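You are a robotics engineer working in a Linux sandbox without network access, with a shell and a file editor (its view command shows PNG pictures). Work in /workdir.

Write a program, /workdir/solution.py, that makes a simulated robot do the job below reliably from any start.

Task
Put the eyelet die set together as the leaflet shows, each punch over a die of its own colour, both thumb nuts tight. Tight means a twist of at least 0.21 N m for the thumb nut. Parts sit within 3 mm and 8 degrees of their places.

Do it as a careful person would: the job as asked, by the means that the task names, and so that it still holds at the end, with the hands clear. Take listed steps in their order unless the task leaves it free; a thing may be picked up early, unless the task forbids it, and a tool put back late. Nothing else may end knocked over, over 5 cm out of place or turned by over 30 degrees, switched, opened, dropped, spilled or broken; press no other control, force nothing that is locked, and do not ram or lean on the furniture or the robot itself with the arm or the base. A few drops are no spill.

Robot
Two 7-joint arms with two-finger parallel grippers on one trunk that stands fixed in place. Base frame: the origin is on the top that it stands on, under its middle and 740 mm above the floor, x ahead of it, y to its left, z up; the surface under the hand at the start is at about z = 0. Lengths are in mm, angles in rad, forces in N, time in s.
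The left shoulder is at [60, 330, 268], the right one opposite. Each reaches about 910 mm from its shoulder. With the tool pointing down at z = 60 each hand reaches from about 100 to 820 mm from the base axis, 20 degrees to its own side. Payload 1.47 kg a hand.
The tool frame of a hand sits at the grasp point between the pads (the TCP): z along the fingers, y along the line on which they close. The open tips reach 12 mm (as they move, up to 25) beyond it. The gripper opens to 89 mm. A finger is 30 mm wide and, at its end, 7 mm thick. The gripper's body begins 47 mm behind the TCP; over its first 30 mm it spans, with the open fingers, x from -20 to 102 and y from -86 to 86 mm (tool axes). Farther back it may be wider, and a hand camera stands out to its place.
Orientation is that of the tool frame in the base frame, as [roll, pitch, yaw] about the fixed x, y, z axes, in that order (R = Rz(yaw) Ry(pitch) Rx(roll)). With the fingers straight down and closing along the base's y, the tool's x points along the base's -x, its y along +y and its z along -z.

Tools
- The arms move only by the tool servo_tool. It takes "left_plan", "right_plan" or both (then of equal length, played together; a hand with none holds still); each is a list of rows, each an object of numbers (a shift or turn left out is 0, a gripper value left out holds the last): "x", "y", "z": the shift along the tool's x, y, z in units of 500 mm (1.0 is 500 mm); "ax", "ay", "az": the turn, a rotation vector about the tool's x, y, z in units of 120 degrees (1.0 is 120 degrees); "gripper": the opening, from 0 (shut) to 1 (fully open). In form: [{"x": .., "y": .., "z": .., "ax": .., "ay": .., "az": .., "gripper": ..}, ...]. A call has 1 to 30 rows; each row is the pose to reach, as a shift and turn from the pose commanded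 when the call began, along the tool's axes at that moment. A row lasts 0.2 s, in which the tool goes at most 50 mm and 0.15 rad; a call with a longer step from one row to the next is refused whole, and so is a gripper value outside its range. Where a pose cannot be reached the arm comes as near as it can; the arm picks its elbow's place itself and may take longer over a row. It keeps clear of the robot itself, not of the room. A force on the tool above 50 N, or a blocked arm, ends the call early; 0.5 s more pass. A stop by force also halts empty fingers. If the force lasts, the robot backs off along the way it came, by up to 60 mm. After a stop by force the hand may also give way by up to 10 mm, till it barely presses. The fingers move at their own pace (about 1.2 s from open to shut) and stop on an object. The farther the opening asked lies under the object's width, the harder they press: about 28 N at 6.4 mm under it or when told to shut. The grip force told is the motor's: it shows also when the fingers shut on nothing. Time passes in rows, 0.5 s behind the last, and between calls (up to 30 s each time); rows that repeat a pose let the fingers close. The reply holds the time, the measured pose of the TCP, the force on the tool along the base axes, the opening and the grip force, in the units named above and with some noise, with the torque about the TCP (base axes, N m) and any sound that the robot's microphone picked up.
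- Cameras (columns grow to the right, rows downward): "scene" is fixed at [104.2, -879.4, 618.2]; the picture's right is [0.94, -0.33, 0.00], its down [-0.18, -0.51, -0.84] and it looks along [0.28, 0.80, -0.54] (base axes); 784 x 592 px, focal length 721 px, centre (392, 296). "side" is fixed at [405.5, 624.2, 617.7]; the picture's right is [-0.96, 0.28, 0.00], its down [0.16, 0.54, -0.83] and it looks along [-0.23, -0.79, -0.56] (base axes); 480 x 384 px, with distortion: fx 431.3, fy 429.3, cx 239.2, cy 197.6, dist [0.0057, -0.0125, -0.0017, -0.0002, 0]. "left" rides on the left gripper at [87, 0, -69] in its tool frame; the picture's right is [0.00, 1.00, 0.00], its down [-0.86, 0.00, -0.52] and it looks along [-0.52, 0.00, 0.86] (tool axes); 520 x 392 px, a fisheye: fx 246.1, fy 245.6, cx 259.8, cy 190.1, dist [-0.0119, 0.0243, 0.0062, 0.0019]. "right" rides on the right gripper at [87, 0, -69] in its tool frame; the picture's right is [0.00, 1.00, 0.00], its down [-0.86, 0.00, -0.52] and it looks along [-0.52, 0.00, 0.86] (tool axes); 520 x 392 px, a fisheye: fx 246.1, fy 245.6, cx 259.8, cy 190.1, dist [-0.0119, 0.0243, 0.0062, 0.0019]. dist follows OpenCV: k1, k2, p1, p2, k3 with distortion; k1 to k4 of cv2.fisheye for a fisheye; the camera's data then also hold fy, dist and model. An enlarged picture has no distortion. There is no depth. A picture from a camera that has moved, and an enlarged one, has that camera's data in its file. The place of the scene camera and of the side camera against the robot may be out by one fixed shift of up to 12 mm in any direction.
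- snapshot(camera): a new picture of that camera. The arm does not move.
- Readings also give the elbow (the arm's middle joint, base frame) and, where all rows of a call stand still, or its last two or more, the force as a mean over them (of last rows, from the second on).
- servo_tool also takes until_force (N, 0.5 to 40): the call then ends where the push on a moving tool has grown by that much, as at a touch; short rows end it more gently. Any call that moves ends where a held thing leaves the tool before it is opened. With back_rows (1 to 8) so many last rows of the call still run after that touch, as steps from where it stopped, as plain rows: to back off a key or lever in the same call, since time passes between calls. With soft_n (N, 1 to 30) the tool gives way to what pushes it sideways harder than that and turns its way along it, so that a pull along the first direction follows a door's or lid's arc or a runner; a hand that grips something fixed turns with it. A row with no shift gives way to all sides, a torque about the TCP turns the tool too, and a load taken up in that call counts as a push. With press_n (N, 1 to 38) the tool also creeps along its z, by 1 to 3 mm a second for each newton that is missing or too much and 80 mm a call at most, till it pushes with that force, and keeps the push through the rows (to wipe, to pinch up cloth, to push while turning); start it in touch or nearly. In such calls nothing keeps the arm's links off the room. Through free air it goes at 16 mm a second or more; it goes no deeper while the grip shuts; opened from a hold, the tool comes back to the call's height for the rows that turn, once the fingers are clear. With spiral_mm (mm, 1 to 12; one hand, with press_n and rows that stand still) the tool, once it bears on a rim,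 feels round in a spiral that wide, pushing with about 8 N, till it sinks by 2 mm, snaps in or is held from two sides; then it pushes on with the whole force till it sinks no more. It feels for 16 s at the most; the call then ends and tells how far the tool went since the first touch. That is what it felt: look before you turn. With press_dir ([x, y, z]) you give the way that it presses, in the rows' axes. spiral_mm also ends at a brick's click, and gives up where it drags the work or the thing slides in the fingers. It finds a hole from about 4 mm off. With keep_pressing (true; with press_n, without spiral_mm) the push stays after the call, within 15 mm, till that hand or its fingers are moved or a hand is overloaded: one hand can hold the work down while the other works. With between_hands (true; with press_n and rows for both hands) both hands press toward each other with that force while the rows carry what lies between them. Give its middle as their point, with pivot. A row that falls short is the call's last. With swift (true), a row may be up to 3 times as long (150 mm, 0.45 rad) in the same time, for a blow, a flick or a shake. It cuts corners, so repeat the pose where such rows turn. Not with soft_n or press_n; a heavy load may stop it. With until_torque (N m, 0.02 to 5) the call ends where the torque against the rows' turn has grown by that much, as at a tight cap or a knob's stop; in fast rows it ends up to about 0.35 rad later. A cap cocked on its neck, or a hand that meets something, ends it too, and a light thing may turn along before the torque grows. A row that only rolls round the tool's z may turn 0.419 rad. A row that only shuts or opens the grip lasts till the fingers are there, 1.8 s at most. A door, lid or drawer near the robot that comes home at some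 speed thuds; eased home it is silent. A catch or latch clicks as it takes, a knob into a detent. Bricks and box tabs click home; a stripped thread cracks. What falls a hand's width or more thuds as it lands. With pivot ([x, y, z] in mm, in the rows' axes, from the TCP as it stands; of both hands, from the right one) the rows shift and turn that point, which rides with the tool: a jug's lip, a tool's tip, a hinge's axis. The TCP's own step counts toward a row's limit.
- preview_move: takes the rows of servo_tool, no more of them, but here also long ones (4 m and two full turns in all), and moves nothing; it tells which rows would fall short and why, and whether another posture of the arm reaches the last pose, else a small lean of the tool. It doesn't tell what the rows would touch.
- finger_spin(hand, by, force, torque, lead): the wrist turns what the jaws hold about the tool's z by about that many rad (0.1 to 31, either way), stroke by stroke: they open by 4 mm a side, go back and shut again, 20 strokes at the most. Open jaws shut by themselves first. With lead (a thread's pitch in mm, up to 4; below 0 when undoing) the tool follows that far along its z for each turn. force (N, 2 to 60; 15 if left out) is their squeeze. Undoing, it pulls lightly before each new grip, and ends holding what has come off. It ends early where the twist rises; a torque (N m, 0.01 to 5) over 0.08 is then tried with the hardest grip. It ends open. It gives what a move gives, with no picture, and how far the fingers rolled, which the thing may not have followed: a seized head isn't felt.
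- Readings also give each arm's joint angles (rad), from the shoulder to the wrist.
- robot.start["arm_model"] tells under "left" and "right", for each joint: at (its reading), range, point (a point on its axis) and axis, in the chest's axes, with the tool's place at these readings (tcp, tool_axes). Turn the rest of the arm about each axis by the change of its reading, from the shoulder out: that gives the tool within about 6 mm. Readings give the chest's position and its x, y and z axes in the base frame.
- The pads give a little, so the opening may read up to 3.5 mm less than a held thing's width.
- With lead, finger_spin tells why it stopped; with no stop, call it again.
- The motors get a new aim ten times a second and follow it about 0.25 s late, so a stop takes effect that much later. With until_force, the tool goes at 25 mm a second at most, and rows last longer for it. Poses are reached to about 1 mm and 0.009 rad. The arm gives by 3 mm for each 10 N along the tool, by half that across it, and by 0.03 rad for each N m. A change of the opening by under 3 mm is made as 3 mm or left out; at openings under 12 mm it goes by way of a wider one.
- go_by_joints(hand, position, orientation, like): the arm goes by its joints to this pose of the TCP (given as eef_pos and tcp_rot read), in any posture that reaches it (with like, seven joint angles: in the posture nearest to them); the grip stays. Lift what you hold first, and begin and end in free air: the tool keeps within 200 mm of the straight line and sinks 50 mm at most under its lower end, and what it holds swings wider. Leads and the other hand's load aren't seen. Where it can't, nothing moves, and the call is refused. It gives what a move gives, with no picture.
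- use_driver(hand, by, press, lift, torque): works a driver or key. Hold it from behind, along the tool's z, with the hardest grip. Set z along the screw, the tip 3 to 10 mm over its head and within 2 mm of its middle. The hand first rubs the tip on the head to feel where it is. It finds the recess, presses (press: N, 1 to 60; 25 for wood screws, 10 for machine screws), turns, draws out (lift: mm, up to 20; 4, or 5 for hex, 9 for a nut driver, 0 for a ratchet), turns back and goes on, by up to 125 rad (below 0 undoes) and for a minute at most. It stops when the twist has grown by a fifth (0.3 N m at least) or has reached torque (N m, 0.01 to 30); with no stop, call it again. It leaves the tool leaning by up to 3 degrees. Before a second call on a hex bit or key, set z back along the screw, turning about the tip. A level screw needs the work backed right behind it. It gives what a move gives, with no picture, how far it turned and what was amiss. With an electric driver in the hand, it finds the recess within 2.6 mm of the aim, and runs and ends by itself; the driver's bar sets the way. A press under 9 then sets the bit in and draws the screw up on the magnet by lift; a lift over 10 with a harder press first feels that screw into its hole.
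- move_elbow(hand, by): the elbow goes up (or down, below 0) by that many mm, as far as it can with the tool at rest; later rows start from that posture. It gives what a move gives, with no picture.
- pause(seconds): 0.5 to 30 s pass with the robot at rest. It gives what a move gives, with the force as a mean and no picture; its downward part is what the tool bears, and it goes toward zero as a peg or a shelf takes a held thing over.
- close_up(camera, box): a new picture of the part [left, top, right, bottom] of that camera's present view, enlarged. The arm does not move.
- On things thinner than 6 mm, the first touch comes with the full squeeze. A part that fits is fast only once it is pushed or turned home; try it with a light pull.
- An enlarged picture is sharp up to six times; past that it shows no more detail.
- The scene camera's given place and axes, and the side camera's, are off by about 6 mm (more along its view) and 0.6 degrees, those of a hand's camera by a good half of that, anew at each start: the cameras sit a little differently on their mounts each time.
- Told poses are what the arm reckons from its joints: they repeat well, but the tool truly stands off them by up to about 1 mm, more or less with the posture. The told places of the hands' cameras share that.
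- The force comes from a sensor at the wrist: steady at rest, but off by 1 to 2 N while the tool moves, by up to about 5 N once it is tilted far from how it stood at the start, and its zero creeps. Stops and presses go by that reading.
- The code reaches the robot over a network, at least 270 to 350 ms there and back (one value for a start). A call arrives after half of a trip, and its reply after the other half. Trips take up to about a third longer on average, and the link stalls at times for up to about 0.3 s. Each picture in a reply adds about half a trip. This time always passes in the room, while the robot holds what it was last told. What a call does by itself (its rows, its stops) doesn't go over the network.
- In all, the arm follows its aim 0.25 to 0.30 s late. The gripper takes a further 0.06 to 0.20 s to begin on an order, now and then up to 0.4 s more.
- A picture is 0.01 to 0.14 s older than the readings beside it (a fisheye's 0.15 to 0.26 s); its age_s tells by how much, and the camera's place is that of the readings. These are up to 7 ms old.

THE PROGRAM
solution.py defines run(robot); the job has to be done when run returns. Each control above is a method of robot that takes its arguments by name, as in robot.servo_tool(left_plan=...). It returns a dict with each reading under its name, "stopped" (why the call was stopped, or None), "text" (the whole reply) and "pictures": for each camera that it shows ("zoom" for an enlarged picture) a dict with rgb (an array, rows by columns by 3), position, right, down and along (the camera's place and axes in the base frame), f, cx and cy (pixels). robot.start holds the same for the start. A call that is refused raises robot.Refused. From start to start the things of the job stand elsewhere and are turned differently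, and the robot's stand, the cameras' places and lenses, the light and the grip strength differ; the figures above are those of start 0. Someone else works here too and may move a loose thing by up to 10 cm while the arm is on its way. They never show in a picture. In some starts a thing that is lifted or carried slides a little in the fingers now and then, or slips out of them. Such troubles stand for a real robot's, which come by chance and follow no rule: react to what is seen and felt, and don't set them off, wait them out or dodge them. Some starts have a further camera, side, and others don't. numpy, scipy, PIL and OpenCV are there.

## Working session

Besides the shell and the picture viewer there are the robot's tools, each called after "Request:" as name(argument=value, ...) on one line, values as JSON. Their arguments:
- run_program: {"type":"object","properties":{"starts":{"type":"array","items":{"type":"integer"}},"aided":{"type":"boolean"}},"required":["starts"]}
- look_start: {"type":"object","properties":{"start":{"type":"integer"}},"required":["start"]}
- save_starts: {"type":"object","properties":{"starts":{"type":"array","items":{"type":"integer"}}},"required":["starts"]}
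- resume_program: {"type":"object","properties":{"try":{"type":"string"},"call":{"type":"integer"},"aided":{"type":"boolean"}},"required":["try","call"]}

Start 0 reads:
t: 0.0
left_eef_pos: [365.2, 141.3, 343.6]
left_tcp_rot: [3.138, -0.002, -3.136]
left_ft_force: [0.0, 0.0, 0.0]
left_moment: [0.0, 0.0, 0.0]
left_finger_gap: 88.7
left_finger_force: 0.0
left_joint angles: [0.922, -0.421, -0.288, 2.1, -0.119, 1.452, -2.464]
left_elbow: [27.0, 398.0, 556.0]
right_eef_pos: [373.0, -118.5, 329.9]
right_tcp_rot: [-3.141, 0.0, -3.14]
right_ft_force: [0.0, 0.0, 0.0]
right_moment: [0.0, 0.0, 0.0]
right_finger_gap: 88.7
right_finger_force: 0.0
right_joint angles: [0.972, -0.363, -0.311, 2.093, -0.11, 1.398, -2.443]
right_elbow: [41.0, -387.2, 560.0]
chest position: [0.0, 0.1, 268.0]
chest axes: [[1.0, 0.0004, 0.0], [-0.0004, 1.0, 0.0], [0.0, 0.0, 1.0]]
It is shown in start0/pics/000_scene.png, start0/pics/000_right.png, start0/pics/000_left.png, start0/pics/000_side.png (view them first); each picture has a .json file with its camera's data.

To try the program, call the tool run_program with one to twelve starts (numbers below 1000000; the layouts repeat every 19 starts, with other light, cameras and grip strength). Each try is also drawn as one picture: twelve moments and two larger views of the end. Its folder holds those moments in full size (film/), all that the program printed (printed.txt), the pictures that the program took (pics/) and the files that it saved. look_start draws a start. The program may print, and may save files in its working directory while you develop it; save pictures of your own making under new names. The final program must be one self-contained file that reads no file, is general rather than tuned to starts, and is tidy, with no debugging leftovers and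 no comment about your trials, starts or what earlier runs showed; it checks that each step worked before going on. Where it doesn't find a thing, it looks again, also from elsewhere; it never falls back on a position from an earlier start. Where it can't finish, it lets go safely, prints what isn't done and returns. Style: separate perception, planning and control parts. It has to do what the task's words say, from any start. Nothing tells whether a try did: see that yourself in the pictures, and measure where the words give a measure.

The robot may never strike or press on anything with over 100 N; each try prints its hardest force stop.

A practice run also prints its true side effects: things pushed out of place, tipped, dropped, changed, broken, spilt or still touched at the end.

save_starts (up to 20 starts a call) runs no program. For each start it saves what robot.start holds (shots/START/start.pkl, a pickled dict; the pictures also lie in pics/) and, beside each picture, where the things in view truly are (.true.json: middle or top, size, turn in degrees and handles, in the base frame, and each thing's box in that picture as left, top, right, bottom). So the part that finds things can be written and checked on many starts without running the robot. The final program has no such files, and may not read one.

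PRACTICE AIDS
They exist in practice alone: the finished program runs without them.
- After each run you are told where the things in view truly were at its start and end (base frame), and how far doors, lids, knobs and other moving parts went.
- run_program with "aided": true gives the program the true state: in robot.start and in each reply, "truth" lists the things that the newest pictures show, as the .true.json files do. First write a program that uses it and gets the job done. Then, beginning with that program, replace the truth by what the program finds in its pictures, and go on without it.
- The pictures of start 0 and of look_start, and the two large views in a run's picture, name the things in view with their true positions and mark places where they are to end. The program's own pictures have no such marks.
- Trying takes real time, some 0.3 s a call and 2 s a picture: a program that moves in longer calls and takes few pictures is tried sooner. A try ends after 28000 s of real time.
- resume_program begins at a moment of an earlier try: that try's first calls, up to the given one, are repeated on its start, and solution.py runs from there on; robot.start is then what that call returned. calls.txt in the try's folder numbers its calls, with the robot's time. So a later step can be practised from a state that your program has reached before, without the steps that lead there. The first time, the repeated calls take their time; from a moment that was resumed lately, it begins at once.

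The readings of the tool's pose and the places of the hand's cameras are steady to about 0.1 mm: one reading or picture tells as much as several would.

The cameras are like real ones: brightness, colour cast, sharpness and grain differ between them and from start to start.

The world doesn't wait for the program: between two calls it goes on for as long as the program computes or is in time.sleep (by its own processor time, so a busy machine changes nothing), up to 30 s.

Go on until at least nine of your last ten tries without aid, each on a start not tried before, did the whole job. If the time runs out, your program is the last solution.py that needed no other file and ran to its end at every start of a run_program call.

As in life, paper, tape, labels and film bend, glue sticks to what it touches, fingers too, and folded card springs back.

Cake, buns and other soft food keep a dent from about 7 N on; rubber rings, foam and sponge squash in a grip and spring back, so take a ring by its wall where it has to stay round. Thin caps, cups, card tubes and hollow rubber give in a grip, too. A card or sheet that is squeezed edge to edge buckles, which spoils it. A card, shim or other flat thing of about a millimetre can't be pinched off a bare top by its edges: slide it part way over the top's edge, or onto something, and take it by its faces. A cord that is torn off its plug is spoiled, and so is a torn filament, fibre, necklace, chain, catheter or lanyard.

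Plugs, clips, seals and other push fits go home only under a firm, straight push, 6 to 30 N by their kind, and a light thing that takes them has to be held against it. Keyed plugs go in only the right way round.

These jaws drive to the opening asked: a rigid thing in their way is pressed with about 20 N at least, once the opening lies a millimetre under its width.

```bash
cd /workdir; ls -laR . | head -60; for f in start0/pics/*.json; do echo $f; cat $f; echo; done; nproc; free -g; python3 -c "import cv2, scipy, numpy; print(cv2.__version__, scipy.__version__, numpy.__version__)"
```

```text
.:
total 16
drwxr-xr-x  4 agent agent 4096 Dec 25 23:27 .
drwxr-xr-x 22 root  root  4096 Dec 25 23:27 ..
drwxr-xr-x  2 agent agent 4096 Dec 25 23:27 pics
drwxr-xr-x  3 agent agent 4096 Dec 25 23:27 start0

./pics:
total 8
drwxr-xr-x 2 agent agent 4096 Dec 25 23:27 .
drwxr-xr-x 4 agent agent 4096 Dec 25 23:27 ..

./start0:
total 12
drwxr-xr-x 3 agent agent 4096 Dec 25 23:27 .
drwxr-xr-x 4 agent agent 4096 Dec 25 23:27 ..
drwxr-xr-x 2 agent agent 4096 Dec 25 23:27 pics

./start0/pics:
total 1596
drwxr-xr-x 2 agent agent   4096 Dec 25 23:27 .
drwxr-xr-x 3 agent agent   4096 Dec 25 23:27 ..
-rw-r--r-- 1 agent agent    268 Jan  1  1970 000_left.json
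-rw-r--r-- 1 agent agent 306543 Jan  1  1970 000_left.png
-rw-r--r-- 1 agent agent    265 Jan  1  1970 000_right.json
-rw-r--r-- 1 agent agent 281842 Jan  1  1970 000_right.png
-rw-r--r-- 1 agent agent    196 Jan  1  1970 000_scene.json
-rw-r--r-- 1 agent agent 761979 Jan  1  1970 000_scene.png
-rw-r--r-- 1 agent agent    273 Jan  1  1970 000_side.json
-rw-r--r-- 1 agent agent 252510 Jan  1  1970 000_side.png
start0/pics/000_left.json
{"position": [279.4, 140.3, 413.4], "right": [-0.0059, 1.0, 0.0026], "down": [0.8571, 0.0037, 0.5151], "along": [0.5151, 0.0053, -0.8571], "f": 246.1, "cx": 259.8, "cy": 190.1, "fy": 245.6, "dist": [-0.0119, 0.0243, 0.0062, 0.0019], "model": "fisheye", "age_s": 0.217}
start0/pics/000_right.json
{"position": [286.6, -116.9, 398.7], "right": [-0.0022, 1.0, 0.0001], "down": [0.856, 0.0019, 0.517], "along": [0.517, 0.0012, -0.856], "f": 246.1, "cx": 259.8, "cy": 190.1, "fy": 245.6, "dist": [-0.0119, 0.0243, 0.0062, 0.0019], "model": "fisheye", "age_s": 0.229}
start0/pics/000_scene.json
{"position": [104.2, -879.4, 618.2], "right": [0.9432, -0.3323, 0.0], "down": [-0.1786, -0.5068, -0.8434], "along": [0.2803, 0.7954, -0.5374], "f": 721.1, "cx": 392.0, "cy": 296.0, "age_s": 0.078}
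start0/pics/000_side.json
{"position": [405.5, 624.2, 617.7], "right": [-0.961, 0.2766, 0.0], "down": [0.1556, 0.5408, -0.8267], "along": [-0.2286, -0.7944, -0.5627], "f": 431.3, "cx": 239.2, "cy": 197.6, "fy": 429.3, "dist": [0.0057, -0.0125, -0.0017, -0.0002, 0], "model": "radial", "age_s": 0.09}
2
               total        used        free      shared  buff/cache   available
Mem:               3           0           3           0           0           3
Swap:              0           0           0
4.12.0 1.16.1 2.3.5
```

View /workdir/start0/pics/000_scene.png

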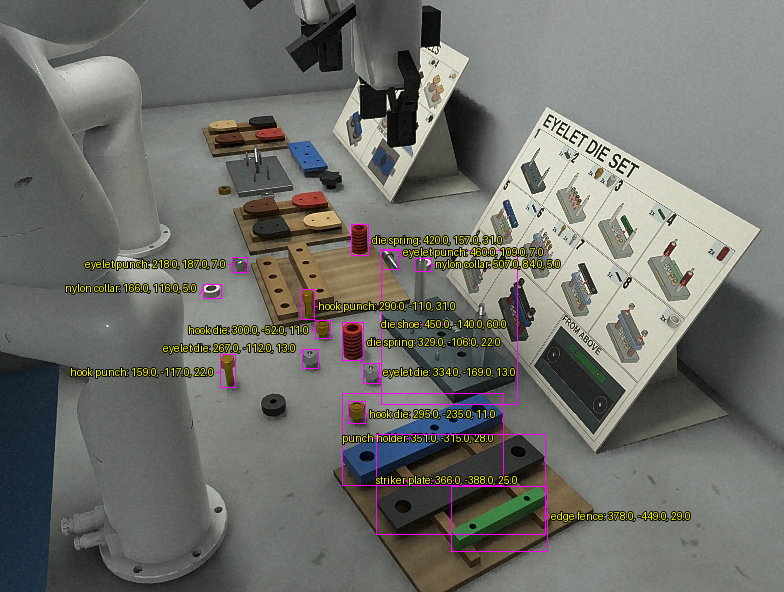

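View /workdir/start0/pics/000_right.png

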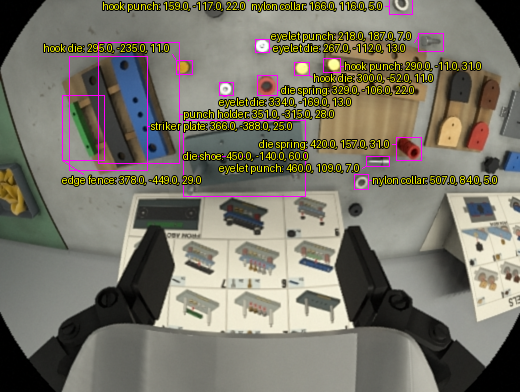

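View /workdir/start0/pics/000_left.png

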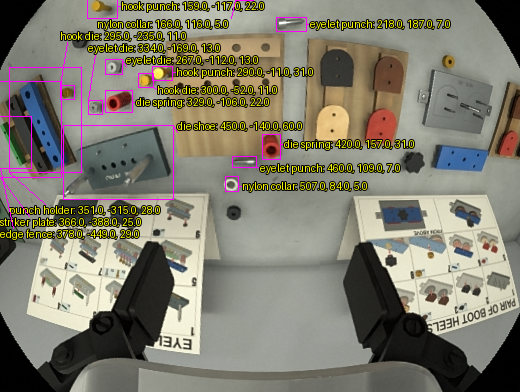

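View /workdir/start0/pics/000_side.png

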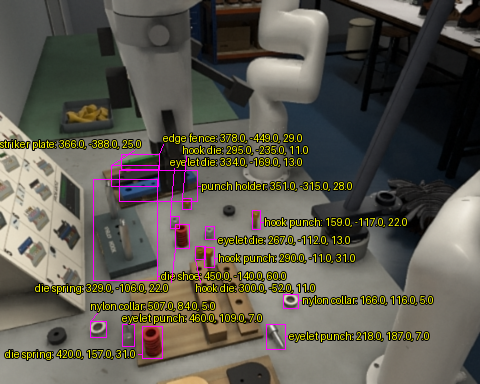

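Request:
save_starts(starts=[0,1,2,3,4,5,6,7,8,9,10,11,12,13,14,15,16,17,18])

```text
shots/0: start.pkl, pics/000_scene.true.json, pics/000_right.true.json, pics/000_left.true.json, pics/000_side.true.json
shots/1: start.pkl, pics/000_scene.true.json, pics/000_right.true.json, pics/000_left.true.json, pics/000_side.true.json
shots/2: start.pkl, pics/000_scene.true.json, pics/000_right.true.json, pics/000_left.true.json, pics/000_side.true.json
shots/3: start.pkl, pics/000_scene.true.json, pics/000_right.true.json, pics/000_left.true.json, pics/000_side.true.json
shots/4: start.pkl, pics/000_scene.true.json, pics/000_right.true.json, pics/000_left.true.json, pics/000_side.true.json
shots/5: start.pkl, pics/000_scene.true.json, pics/000_right.true.json, pics/000_left.true.json, pics/000_side.true.json
shots/6: start.pkl, pics/000_scene.true.json, pics/000_right.true.json, pics/000_left.true.json, pics/000_side.true.json
shots/7: start.pkl, pics/000_scene.true.json, pics/000_right.true.json, pics/000_left.true.json, pics/000_side.true.json
shots/8: start.pkl, pics/000_scene.true.json, pics/000_right.true.json, pics/000_left.true.json, pics/000_side.true.json
shots/9: start.pkl, pics/000_scene.true.json, pics/000_right.true.json, pics/000_left.true.json, pics/000_side.true.json
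shots/10: start.pkl, pics/000_scene.true.json, pics/000_right.true.json, pics/000_left.true.json, pics/000_side.true.json
shots/11: start.pkl, pics/000_scene.true.json, pics/000_right.true.json, pics/000_left.true.json, pics/000_side.true.json
shots/12: start.pkl, pics/000_scene.true.json, pics/000_right.true.json, pics/000_left.true.json, pics/000_side.true.json
shots/13: start.pkl, pics/000_scene.true.json, pics/000_right.true.json, pics/000_left.true.json, pics/000_side.true.json
shots/14: start.pkl, pics/000_scene.true.json, pics/000_right.true.json, pics/000_left.true.json, pics/000_side.true.json
shots/15: start.pkl, pics/000_scene.true.json, pics/000_right.true.json, pics/000_left.true.json, pics/000_side.true.json
shots/16: start.pkl, pics/000_scene.true.json, pics/000_right.true.json, pics/000_left.true.json, pics/000_side.true.json
shots/17: start.pkl, pics/000_scene.true.json, pics/000_right.true.json, pics/000_left.true.json, pics/000_side.true.json
shots/18: start.pkl, pics/000_scene.true.json, pics/000_right.true.json, pics/000_left.true.json, pics/000_side.true.json
```

```bash
cd /workdir; cat > solution.py <<'EOF'
import numpy as np, cv2, pickle
def run(robot):
    s = robot.start
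    print({k:(v if k not in ('pictures',) else list(v)) for k,v in s.items()})
    print([m for m in dir(robot) if not m.startswith('_')])
    boxes = [[450,100,780,460],[510,120,640,220],[600,150,750,300],[480,180,610,290],[560,230,700,370],[450,240,580,350],[520,310,660,450],[370,240,540,410],[330,380,600,590],[240,220,420,340]]
    for b in boxes:
        r = robot.close_up(camera='scene', box=b)
        print(r['text'], {k:(v if k!='rgb' else v.shape) for k,v in r['pictures']['zoom'].items()})
EOF
```

```text
(no output)
```

Request:
run_program(starts=[0], aided=true)

```text
start 0: the program ran to its end; ended at 6 s after 10 calls; force stops 0; side effects: none; picture: runs/002_start0/film.png
truly, at the start (base frame, mm): die shoe middle [450.0, -140.0, 60.0], turned 98.0 degrees; eyelet die middle [334.0, -169.0, 13.0], turned 76.0 degrees; eyelet punch middle [460.0, 109.0, 7.0], turned -173.0 degrees; eyelet die middle [267.0, -112.0, 13.0], turned -117.0 degrees; eyelet punch middle [218.0, 187.0, 7.0], turned 11.0 degrees; hook die middle [300.0, -52.0, 11.0], turned 175.0 degrees; hook punch middle [159.0, -117.0, 22.0], turned 124.0 degrees; hook die middle [295.0, -235.0, 11.0], turned -29.0 degrees; hook punch middle [290.0, -11.0, 31.0], turned -87.0 degrees; die spring middle [420.0, 157.0, 31.0], turned 75.0 degrees; nylon collar middle [507.0, 84.0, 5.0], turned 79.0 degrees; die spring middle [329.0, -106.0, 22.0], turned 6.0 degrees; nylon collar middle [166.0, 116.0, 5.0], turned -137.0 degrees; punch holder middle [351.0, -315.0, 28.0], turned -168.0 degrees; striker plate middle [366.0, -388.0, 25.0], turned -168.0 degrees; edge fence middle [378.0, -449.0, 29.0], turned -168.0 degrees
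truly, at the end (base frame, mm): die shoe middle [450.0, -140.0, 60.0], turned 98.0 degrees; eyelet die middle [334.0, -169.0, 13.0], turned 76.0 degrees; eyelet punch middle [460.0, 109.0, 7.0], turned -173.0 degrees; eyelet die middle [267.0, -112.0, 13.0], turned -117.0 degrees; eyelet punch middle [218.0, 187.0, 7.0], turned 11.0 degrees; hook die middle [300.0, -52.0, 11.0], turned 175.0 degrees; hook punch middle [159.0, -117.0, 22.0], turned 124.0 degrees; hook die middle [295.0, -235.0, 11.0], turned -29.0 degrees; hook punch middle [290.0, -11.0, 31.0], turned -87.0 degrees; die spring middle [420.0, 157.0, 31.0], turned 75.0 degrees; nylon collar middle [507.0, 84.0, 5.0], turned 79.0 degrees; die spring middle [329.0, -106.0, 22.0], turned 6.0 degrees; nylon collar middle [166.0, 116.0, 5.0], turned -137.0 degrees; punch holder middle [351.0, -315.0, 28.0], turned -168.0 degrees; striker plate middle [366.0, -388.0, 25.0], turned -168.0 degrees; edge fence middle [378.0, -449.0, 29.0], turned -168.0 degrees
.6, 'cx': -691.4, 'cy': 1041.9, 'age_s': 0.082, 'rgb': (592, 784, 3)}
3.95 times; it has an f, cx and cy of its own {'position': array([ 104.2, -879.4,  618.2]), 'right': array([ 0.9432, -0.3323,  0.    ]), 'down': array([-0.1786, -0.5068, -0.8434]), 'along': array([ 0.2803,  0.7954, -0.5374]), 'f': 2845.8, 'cx': -724.9, 'cy': 576.2, 'age_s': 0.082, 'rgb': (592, 784, 3)}
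5.38 times; it has an f, cx and cy of its own {'position': array([ 104.2, -879.4,  618.2]), 'right': array([ 0.9432, -0.3323,  0.    ]), 'down': array([-0.1786, -0.5068, -0.8434]), 'along': array([ 0.2803,  0.7954, -0.5374]), 'f': 3880.6, 'cx': -431.4, 'cy': 624.3, 'age_s': 0.072, 'rgb': (592, 784, 3)}
4.23 times; it has an f, cx and cy of its own {'position': array([ 104.2, -879.4,  618.2]), 'right': array([ 0.9432, -0.3323,  0.    ]), 'down': array([-0.1786, -0.5068, -0.8434]), 'along': array([ 0.2803,  0.7954, -0.5374]), 'f': 3049.0, 'cx': -614.4, 'cy': 279.1, 'age_s': 0.076, 'rgb': (592, 784, 3)}
5.38 times; it has an f, cx and cy of its own {'position': array([ 104.2, -879.4,  618.2]), 'right': array([ 0.9432, -0.3323,  0.    ]), 'down': array([-0.1786, -0.5068, -0.8434]), 'along': array([ 0.2803,  0.7954, -0.5374]), 'f': 3880.6, 'cx': -270.0, 'cy': 301.4, 'age_s': 0.093, 'rgb': (592, 784, 3)}
4.23 times; it has an f, cx and cy of its own {'position': array([ 104.2, -879.4,  618.2]), 'right': array([ 0.9432, -0.3323,  0.    ]), 'down': array([-0.1786, -0.5068, -0.8434]), 'along': array([ 0.2803,  0.7954, -0.5374]), 'f': 3049.0, 'cx': -445.3, 'cy': -59.2, 'age_s': 0.087, 'rgb': (592, 784, 3)}
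3.48 times; it has an f, cx and cy of its own {'position': array([ 104.2, -879.4,  618.2]), 'right': array([ 0.9432, -0.3323,  0.    ]), 'down': array([-0.1786, -0.5068, -0.8434]), 'along': array([ 0.2803,  0.7954, -0.5374]), 'f': 2511.0, 'cx': 172.6, 'cy': 195.0, 'age_s': 0.074, 'rgb': (592, 784, 3)}
2.82 times; it has an f, cx and cy of its own {'position': array([ 104.2, -879.4,  618.2]), 'right': array([ 0.9432, -0.3323,  0.    ]), 'down': array([-0.1786, -0.5068, -0.8434]), 'along': array([ 0.2803,  0.7954, -0.5374]), 'f': 2032.7, 'cx': 186.2, 'cy': -236.8, 'age_s': 0.084, 'rgb': (592, 784, 3)}
4.36 times; it has an f, cx and cy of its own {'position': array([ 104.2, -879.4,  618.2]), 'right': array([ 0.9432, -0.3323,  0.    ]), 'down': array([-0.1786, -0.5068, -0.8434]), 'along': array([ 0.2803,  0.7954, -0.5374]), 'f': 3140.6, 'cx': 662.0, 'cy': 365.7, 'age_s': 0.078, 'rgb': (592, 784, 3)}
```

```bash
cd /workdir; ls -R runs/002_start0 | head -50; head -c 9000 runs/002_start0/printed.txt; cat shots/0/pics/000_scene.true.json
```

```text
runs/002_start0:
calls.txt
film
film.png
pics
printed.txt
solution.py

runs/002_start0/film:
00_0s.png
01_0s.png
02_0s.png
03_5s.png
04_5s.png
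05_5s.png
06_5s.png
07_5s.png
08_5s.png
09_6s.png
10_6s.png
11_6s.png

runs/002_start0/pics:
000_left.json
000_left.png
000_right.json
000_right.png
000_scene.json
000_scene.png
000_side.json
000_side.png
001_zoom.json
001_zoom.png
002_zoom.json
002_zoom.png
003_zoom.json
003_zoom.png
004_zoom.json
004_zoom.png
005_zoom.json
005_zoom.png
006_zoom.json
006_zoom.png
007_zoom.json
007_zoom.png
008_zoom.json
008_zoom.png
009_zoom.json
009_zoom.png
010_zoom.json
{'stopped': None, 'text': 't: 0.0\nleft_eef_pos: [365.2, 141.3, 343.6]\nleft_tcp_rot: [3.138, -0.002, -3.136]\nleft_ft_force: [0.0, 0.0, 0.0]\nleft_moment: [0.0, 0.0, 0.0]\nleft_finger_gap: 88.7\nleft_finger_force: 0.0\nleft_joint angles: [0.922, -0.421, -0.288, 2.1, -0.119, 1.452, -2.464]\nleft_elbow: [27.0, 398.0, 556.0]\nright_eef_pos: [373.0, -118.5, 329.9]\nright_tcp_rot: [-3.141, 0.0, -3.14]\nright_ft_force: [0.0, 0.0, 0.0]\nright_moment: [0.0, 0.0, 0.0]\nright_finger_gap: 88.7\nright_finger_force: 0.0\nright_joint angles: [0.972, -0.363, -0.311, 2.093, -0.11, 1.398, -2.443]\nright_elbow: [41.0, -387.2, 560.0]\nchest position: [0.0, 0.1, 268.0]\nchest axes: [[1.0, 0.0004, 0.0], [-0.0004, 1.0, 0.0], [0.0, 0.0, 1.0]]', 't': 0.0, 'left_eef_pos': [365.2, 141.3, 343.6], 'left_tcp_rot': [3.138, -0.002, -3.136], 'left_ft_force': [0.0, 0.0, 0.0], 'left_moment': [0.0, 0.0, 0.0], 'left_finger_gap': 88.7, 'left_finger_force': 0.0, 'left_joint angles': [0.922, -0.421, -0.288, 2.1, -0.119, 1.452, -2.464], 'left_elbow': [27.0, 398.0, 556.0], 'right_eef_pos': [373.0, -118.5, 329.9], 'right_tcp_rot': [-3.141, 0.0, -3.14], 'right_ft_force': [0.0, 0.0, 0.0], 'right_moment': [0.0, 0.0, 0.0], 'right_finger_gap': 88.7, 'right_finger_force': 0.0, 'right_joint angles': [0.972, -0.363, -0.311, 2.093, -0.11, 1.398, -2.443], 'right_elbow':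 [41.0, -387.2, 560.0], 'chest position': [0.0, 0.1, 268.0], 'chest axes': [[1.0, 0.0004, 0.0], [-0.0004, 1.0, 0.0], [0.0, 0.0, 1.0]], 'truth': [{'name': 'die shoe', 'centre': [450.0, -140.0, 60.0], 'size': [200.0, 95.0, 121.0], 'yaw': 98.0, 'tilt': 0, 'foot_top_z': [0.0, 121.0]}, {'name': 'eyelet die', 'centre': [334.0, -169.0, 13.0], 'size': [20.0, 20.0, 26.0], 'yaw': 76.0, 'tilt': 0, 'foot_top_z': [0.0, 26.0]}, {'name': 'eyelet punch', 'centre': [460.0, 109.0, 7.0], 'size': [18.0, 18.0, 44.0], 'yaw': -173.0, 'tilt': 81, 'foot_top_z': [-5.0, 20.0]}, {'name': 'eyelet die', 'centre': [267.0, -112.0, 13.0], 'size': [20.0, 20.0, 26.0], 'yaw': -117.0, 'tilt': 0, 'foot_top_z': [0.0, 26.0]}, {'name': 'eyelet punch', 'centre': [218.0, 187.0, 7.0], 'size': [18.0, 18.0, 44.0], 'yaw': 11.0, 'tilt': 81, 'foot_top_z': [-5.0, 20.0]}, {'name': 'hook die', 'centre': [300.0, -52.0, 11.0], 'size': [20.0, 20.0, 22.0], 'yaw': 175.0, 'tilt': 0, 'foot_top_z': [0.0, 22.0]}, {'name': 'hook punch', 'centre': [159.0, -117.0, 22.0], 'size': [18.0, 18.0, 44.0], 'yaw': 124.0, 'tilt': 0, 'foot_top_z': [0.0, 44.0]}, {'name': 'hook die', 'centre': [295.0, -235.0, 11.0], 'size': [20.0, 20.0, 22.0], 'yaw': -29.0, 'tilt': 0, 'foot_top_z': [0.0, 22.0]}, {'name': 'hook punch', 'centre': [290.0, -11.0, 31.0], 'size': [18.0, 18.0, 44.0], 'yaw': -87.0, 'tilt': 0, 'foot_top_z': [9.0, 53.0]}, {'name': 'die spring', 'centre': [420.0, 157.0, 31.0], 'size': [27.0, 27.0, 44.0], 'yaw': 75.0, 'tilt': 0, 'foot_top_z': [9.0, 53.0]}, {'name': 'nylon collar', 'centre': [507.0, 84.0, 5.0], 'size': [26.0, 26.0, 10.0], 'yaw': 79.0, 'tilt': 0, 'foot_top_z': [0.0, 10.0]}, {'name': 'die spring', 'centre': [329.0, -106.0, 22.0], 'size': [27.0, 27.0, 44.0], 'yaw': 6.0, 'tilt': 0, 'foot_top_z': [0.0, 44.0]}, {'name': 'nylon collar',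 'centre': [166.0, 116.0, 5.0], 'size': [26.0, 26.0, 10.0], 'yaw': -137.0, 'tilt': 0, 'foot_top_z': [0.0, 10.0]}, {'name': 'punch holder', 'centre': [351.0, -315.0, 28.0], 'size': [190.0, 42.0, 14.0], 'yaw': -168.0, 'tilt': 0, 'foot_top_z': [21.0, 35.0]}, {'name': 'striker plate', 'centre': [366.0, -388.0, 25.0], 'size': [190.0, 42.0, 8.0], 'yaw': -168.0, 'tilt': 0, 'foot_top_z': [21.0, 29.0]}, {'name': 'edge fence', 'centre': [378.0, -449.0, 29.0], 'size': [110.0, 14.0, 16.0], 'yaw': -168.0, 'tilt': 0, 'foot_top_z': [21.0, 37.0]}], 'pictures': ['scene', 'right', 'left', 'side'], 'arm_model': {'left': {'at': [0.92153, -0.42132, -0.28833, 2.09876, -0.11851, 1.45281, -2.46458], 'range': [[-3.05433, 3.05433], [-2.02458, 2.05949], [-3.05433, 3.05433], [-0.05236, 3.15905], [-3.05433, 3.05433], [-1.65806, 3.10669], [-3.05433, 3.05433]], 'point': [[60.0, 330.0, 0.0], [60.0, 330.0, 0.0], [-12.4, 425.5, 267.4], [27.2, 397.9, 288.0], [306.3, 187.7, 322.9], [306.3, 187.7, 322.9], [365.6, 140.7, 225.7]], 'axis': [[0.0, 0.0, -1.0], [0.7966, 0.6045, 0.0], [0.2472, -0.3258, -0.9125], [0.6068, 0.7863, -0.1163], [-0.7771, 0.6176, 0.1211], [0.6223, 0.7828, 0.0011], [0.002, -0.0029, 1.0]], 'slides': [False, False, False, False, False, False, False], 'tcp': [365.3, 141.1, 75.9], 'tool_axes': [[-1.0, -0.0054, 0.002], [-0.0054, 1.0, 0.0029], [-0.002, 0.0029, -1.0]]}, 'right': {'at': [0.97162, -0.3639, -0.31067, 2.09265, -0.11048, 1.39731, -2.44416], 'range': [[-3.05433, 3.05433], [-2.02458, 2.05949], [-3.05433, 3.05433], [-0.05236, 3.15905], [-3.05433, 3.05433], [-1.65806, 3.10669], [-3.05433, 3.05433]], 'point': [[60.0, -330.0, 0.0], [60.0, -330.0, 0.0], [1.2, -416.1, 273.9], [40.8, -386.6, 291.6], [314.7, -167.5, 308.6], [314.7, -167.5, 308.6], [372.9, -118.5, 211.6]], 'axis': [[0.0, 0.0, 1.0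], [-0.8258, 0.564, 0.0], [-0.2007, -0.2939, 0.9345], [-0.6251, 0.7729, 0.1088], [0.7539, 0.634, -0.1721], [-0.6436, 0.7654, 0.0001], [0.0004, 0.0004, -1.0]], 'slides': [False, False, False, False, False, False, False], 'tcp': [372.9, -118.4, 61.8], 'tool_axes': [[-1.0, -0.0018, -0.0004], [-0.0018, 1.0, 0.0004], [0.0004, 0.0004, -1.0]]}}}
['Refused', 'start']
1.64 times; it has an f, cx and cy of its own {'position': array([ 104.2, -879.4,  618.2]), 'right': array([ 0.9432, -0.3323,  0.    ]), 'down': array([-0.1786, -0.5068, -0.8434]), 'along': array([ 0.2803,  0.7954, -0.5374]), 'f': 1185.7, 'cx': 139.4, 'cy': 322.3, 'age_s': 0.081, 'rgb': (592, 784, 3)}
5.92 times; it has an f, cx and cy of its own {'position': array([ 104.2, -879.4,  618.2]), 'right': array([ 0.9432, -0.3323,  0.    ]), 'down': array([-0.1786, -0.5068, -0.8434]), 'along': array([ 0.2803,  0.7954, -0.5374]), 'f': 4268.6, 'cx': -691.4, 'cy': 1041.9, 'age_s': 0.082, 'rgb': (592, 784, 3)}
3.95 times; it has an f, cx and cy of its own {'position': array([ 104.2, -879.4,  618.2]), 'right': array([ 0.9432, -0.3323,  0.    ]), 'down': array([-0.1786, -0.5068, -0.8434]), 'along': array([ 0.2803,  0.7954, -0.5374]), 'f': 2845.8, 'cx': -724.9, 'cy': 576.2, 'age_s': 0.082, 'rgb': (592, 784, 3)}
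5.38 times; it has an f, cx and cy of its own {'position': array([ 104.2, -879.4,  618.2]), 'right': array([ 0.9432, -0.3323,  0.    ]), 'down': array([-0.1786, -0.5068, -0.8434]), 'along': array([ 0.2803,  0.7954, -0.5374]), 'f': 3880.6, 'cx': -431.4, 'cy': 624.3, 'age_s': 0.072, 'rgb': (592, 784, 3)}
4.23 times; it has an f, cx and cy of its own {'position': array([ 104.2, -879.4,  618.2]), 'right': array([ 0.9432, -0.3323,  0.    ]), 'down': array([-0.1786, -0.5068, -0.8434]), 'along': array([ 0.2803,  0.7954, -0.5374]), 'f': 3049.0, 'cx': -614.4, 'cy': 279.1, 'age_s': 0.076, 'rgb': (592, 784, 3)}
5.38 times; it has an f, cx and cy of its own {'position': array([ 104.2, -879.4,  618.2]), 'right': array([ 0.9432, -0.3323,  0.    ]), 'down': array([-0.1786, -0.5068, -0.8434]), 'along': array([ 0.2803,  0.7954, -0.5374]), 'f': 3880.6, 'cx': -270.0, 'cy': 301.4, 'age_s': 0.093, 'rgb': (592, 784, 3)}
4.23 times; it has an f, cx and cy of its own {'position': array([ 104.2, -879.4,  618.2]), 'right': array([ 0.9432, -0.3323,  0.    ]), 'down': array([-0.1786, -0.5068, -0.8434]), 'along': array([ 0.2803,  0.7954, -0.5374]), 'f': 3049.0, 'cx': -445.3, 'cy': -59.2, 'age_s': 0.087, 'rgb': (592, 784, 3)}
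3.48 times; it has an f, cx and cy of its own {'position': array([ 104.2, -879.4,  618.2]), 'right': array([ 0.9432, -0.3323,  0.    ]), 'down': array([-0.1786, -0.5068, -0.8434]), 'along': array([ 0.2803,  0.7954, -0.5374]), 'f': 2511.0, 'cx': 172.6, 'cy': 195.0, 'age_s': 0.074, 'rgb': (592, 784, 3)}
2.82 times; it has an f, cx and cy of its own {'position': array([ 104.2, -879.4,  618.2]), 'right': array([ 0.9432, -0.3323,  0.    ]), 'down': array([-0.1786, -0.5068, -0.8434]), 'along': array([ 0.2803,  0.7954, -0.5374]), 'f': 2032.7, 'cx': 186.2, 'cy': -236.8, 'age_s': 0.084, 'rgb': (592, 784, 3)}
4.36 times; it has an f, cx and cy of its own {'position': array([ 104.2, -879.4,  618.2]), 'right': array([ 0.9432, -0.3323,  0.    ]), 'down': array([-0.1786, -0.5068, -0.8434]), 'along': array([ 0.2803,  0.7954, -0.5374]), 'f': 3140.6, 'cx': 662.0, 'cy': 365.7, 'age_s': 0.078, 'rgb': (592, 784, 3)}
{"time_s": 0.0, "things": [{"name": "die shoe", "centre": [450.0, -140.0, 60.0], "size": [200.0, 95.0, 121.0], "yaw": 98.0, "tilt": 0, "foot_top_z": [0.0, 121.0], "box": [381, 250, 517, 404]}, {"name": "eyelet die", "centre": [334.0, -169.0, 13.0], "size": [20.0, 20.0, 26.0], "yaw": 76.0, "tilt": 0, "foot_top_z": [0.0, 26.0], "box": [363, 363, 379, 383]}, {"name": "eyelet punch", "centre": [460.0, 109.0, 7.0], "size": [18.0, 18.0, 44.0], "yaw": -173.0, "tilt": 81, "foot_top_z": [-5.0, 20.0], "box": [381, 249, 399, 269]}, {"name": "eyelet die", "centre": [267.0, -112.0, 13.0], "size": [20.0, 20.0, 26.0], "yaw": -117.0, "tilt": 0, "foot_top_z": [0.0, 26.0], "box": [302, 349, 318, 368]}, {"name": "eyelet punch", "centre": [218.0, 187.0, 7.0], "size": [18.0, 18.0, 44.0], "yaw": 11.0, "tilt": 81, "foot_top_z": [-5.0, 20.0], "box": [232, 257, 247, 272]}, {"name": "hook die", "centre":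 [300.0, -52.0, 11.0], "size": [20.0, 20.0, 22.0], "yaw": 175.0, "tilt": 0, "foot_top_z": [0.0, 22.0], "box": [315, 320, 330, 338]}, {"name": "hook punch", "centre": [159.0, -117.0, 22.0], "size": [18.0, 18.0, 44.0], "yaw": 124.0, "tilt": 0, "foot_top_z": [0.0, 44.0], "box": [220, 354, 235, 387]}, {"name": "hook die", "centre": [295.0, -235.0, 11.0], "size": [20.0, 20.0, 22.0], "yaw": -29.0, "tilt": 0, "foot_top_z": [0.0, 22.0], "box": [348, 401, 365, 423]}, {"name": "hook punch", "centre": [290.0, -11.0, 31.0], "size": [18.0, 18.0, 44.0], "yaw": -87.0, "tilt": 0, "foot_top_z": [9.0, 53.0], "box": [301, 289, 314, 319]}, {"name": "die spring", "centre": [420.0, 157.0, 31.0], "size": [27.0, 27.0, 44.0], "yaw": 75.0, "tilt": 0, "foot_top_z": [9.0, 53.0], "box": [351, 224, 368, 255]}, {"name": "nylon collar", "centre": [507.0, 84.0, 5.0], "size": [26.0, 26.0, 10.0], "yaw": 79.0, "tilt": 0, "foot_top_z": [0.0, 10.0], "box": [415, 258, 431, 271]}, {"name": "die spring", "centre": [329.0, -106.0, 22.0], "size": [27.0, 27.0, 44.0], "yaw": 6.0, "tilt": 0, "foot_top_z": [0.0, 44.0], "box": [342, 322, 363, 360]}, {"name": "nylon collar", "centre": [166.0, 116.0, 5.0], "size": [26.0, 26.0, 10.0], "yaw": -137.0, "tilt": 0, "foot_top_z": [0.0, 10.0], "box": [203, 284, 221, 298]}, {"name": "punch holder", "centre": [351.0, -315.0, 28.0], "size": [190.0, 42.0, 14.0], "yaw": -168.0, "tilt": 0, "foot_top_z": [21.0, 35.0], "box": [342, 393, 503, 485]}, {"name": "striker plate", "centre": [366.0, -388.0, 25.0], "size": [190.0, 42.0, 8.0], "yaw": -168.0, "tilt": 0, "foot_top_z": [21.0, 29.0], "box": [376, 434, 545, 534]}, {"name": "edge fence", "centre": [378.0, -449.0, 29.0], "size": [110.0, 14.0, 16.0], "yaw": -168.0, "tilt": 0, "foot_top_z": [21.0, 37.0], "box": [451, 486, 547, 551]}]}
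```

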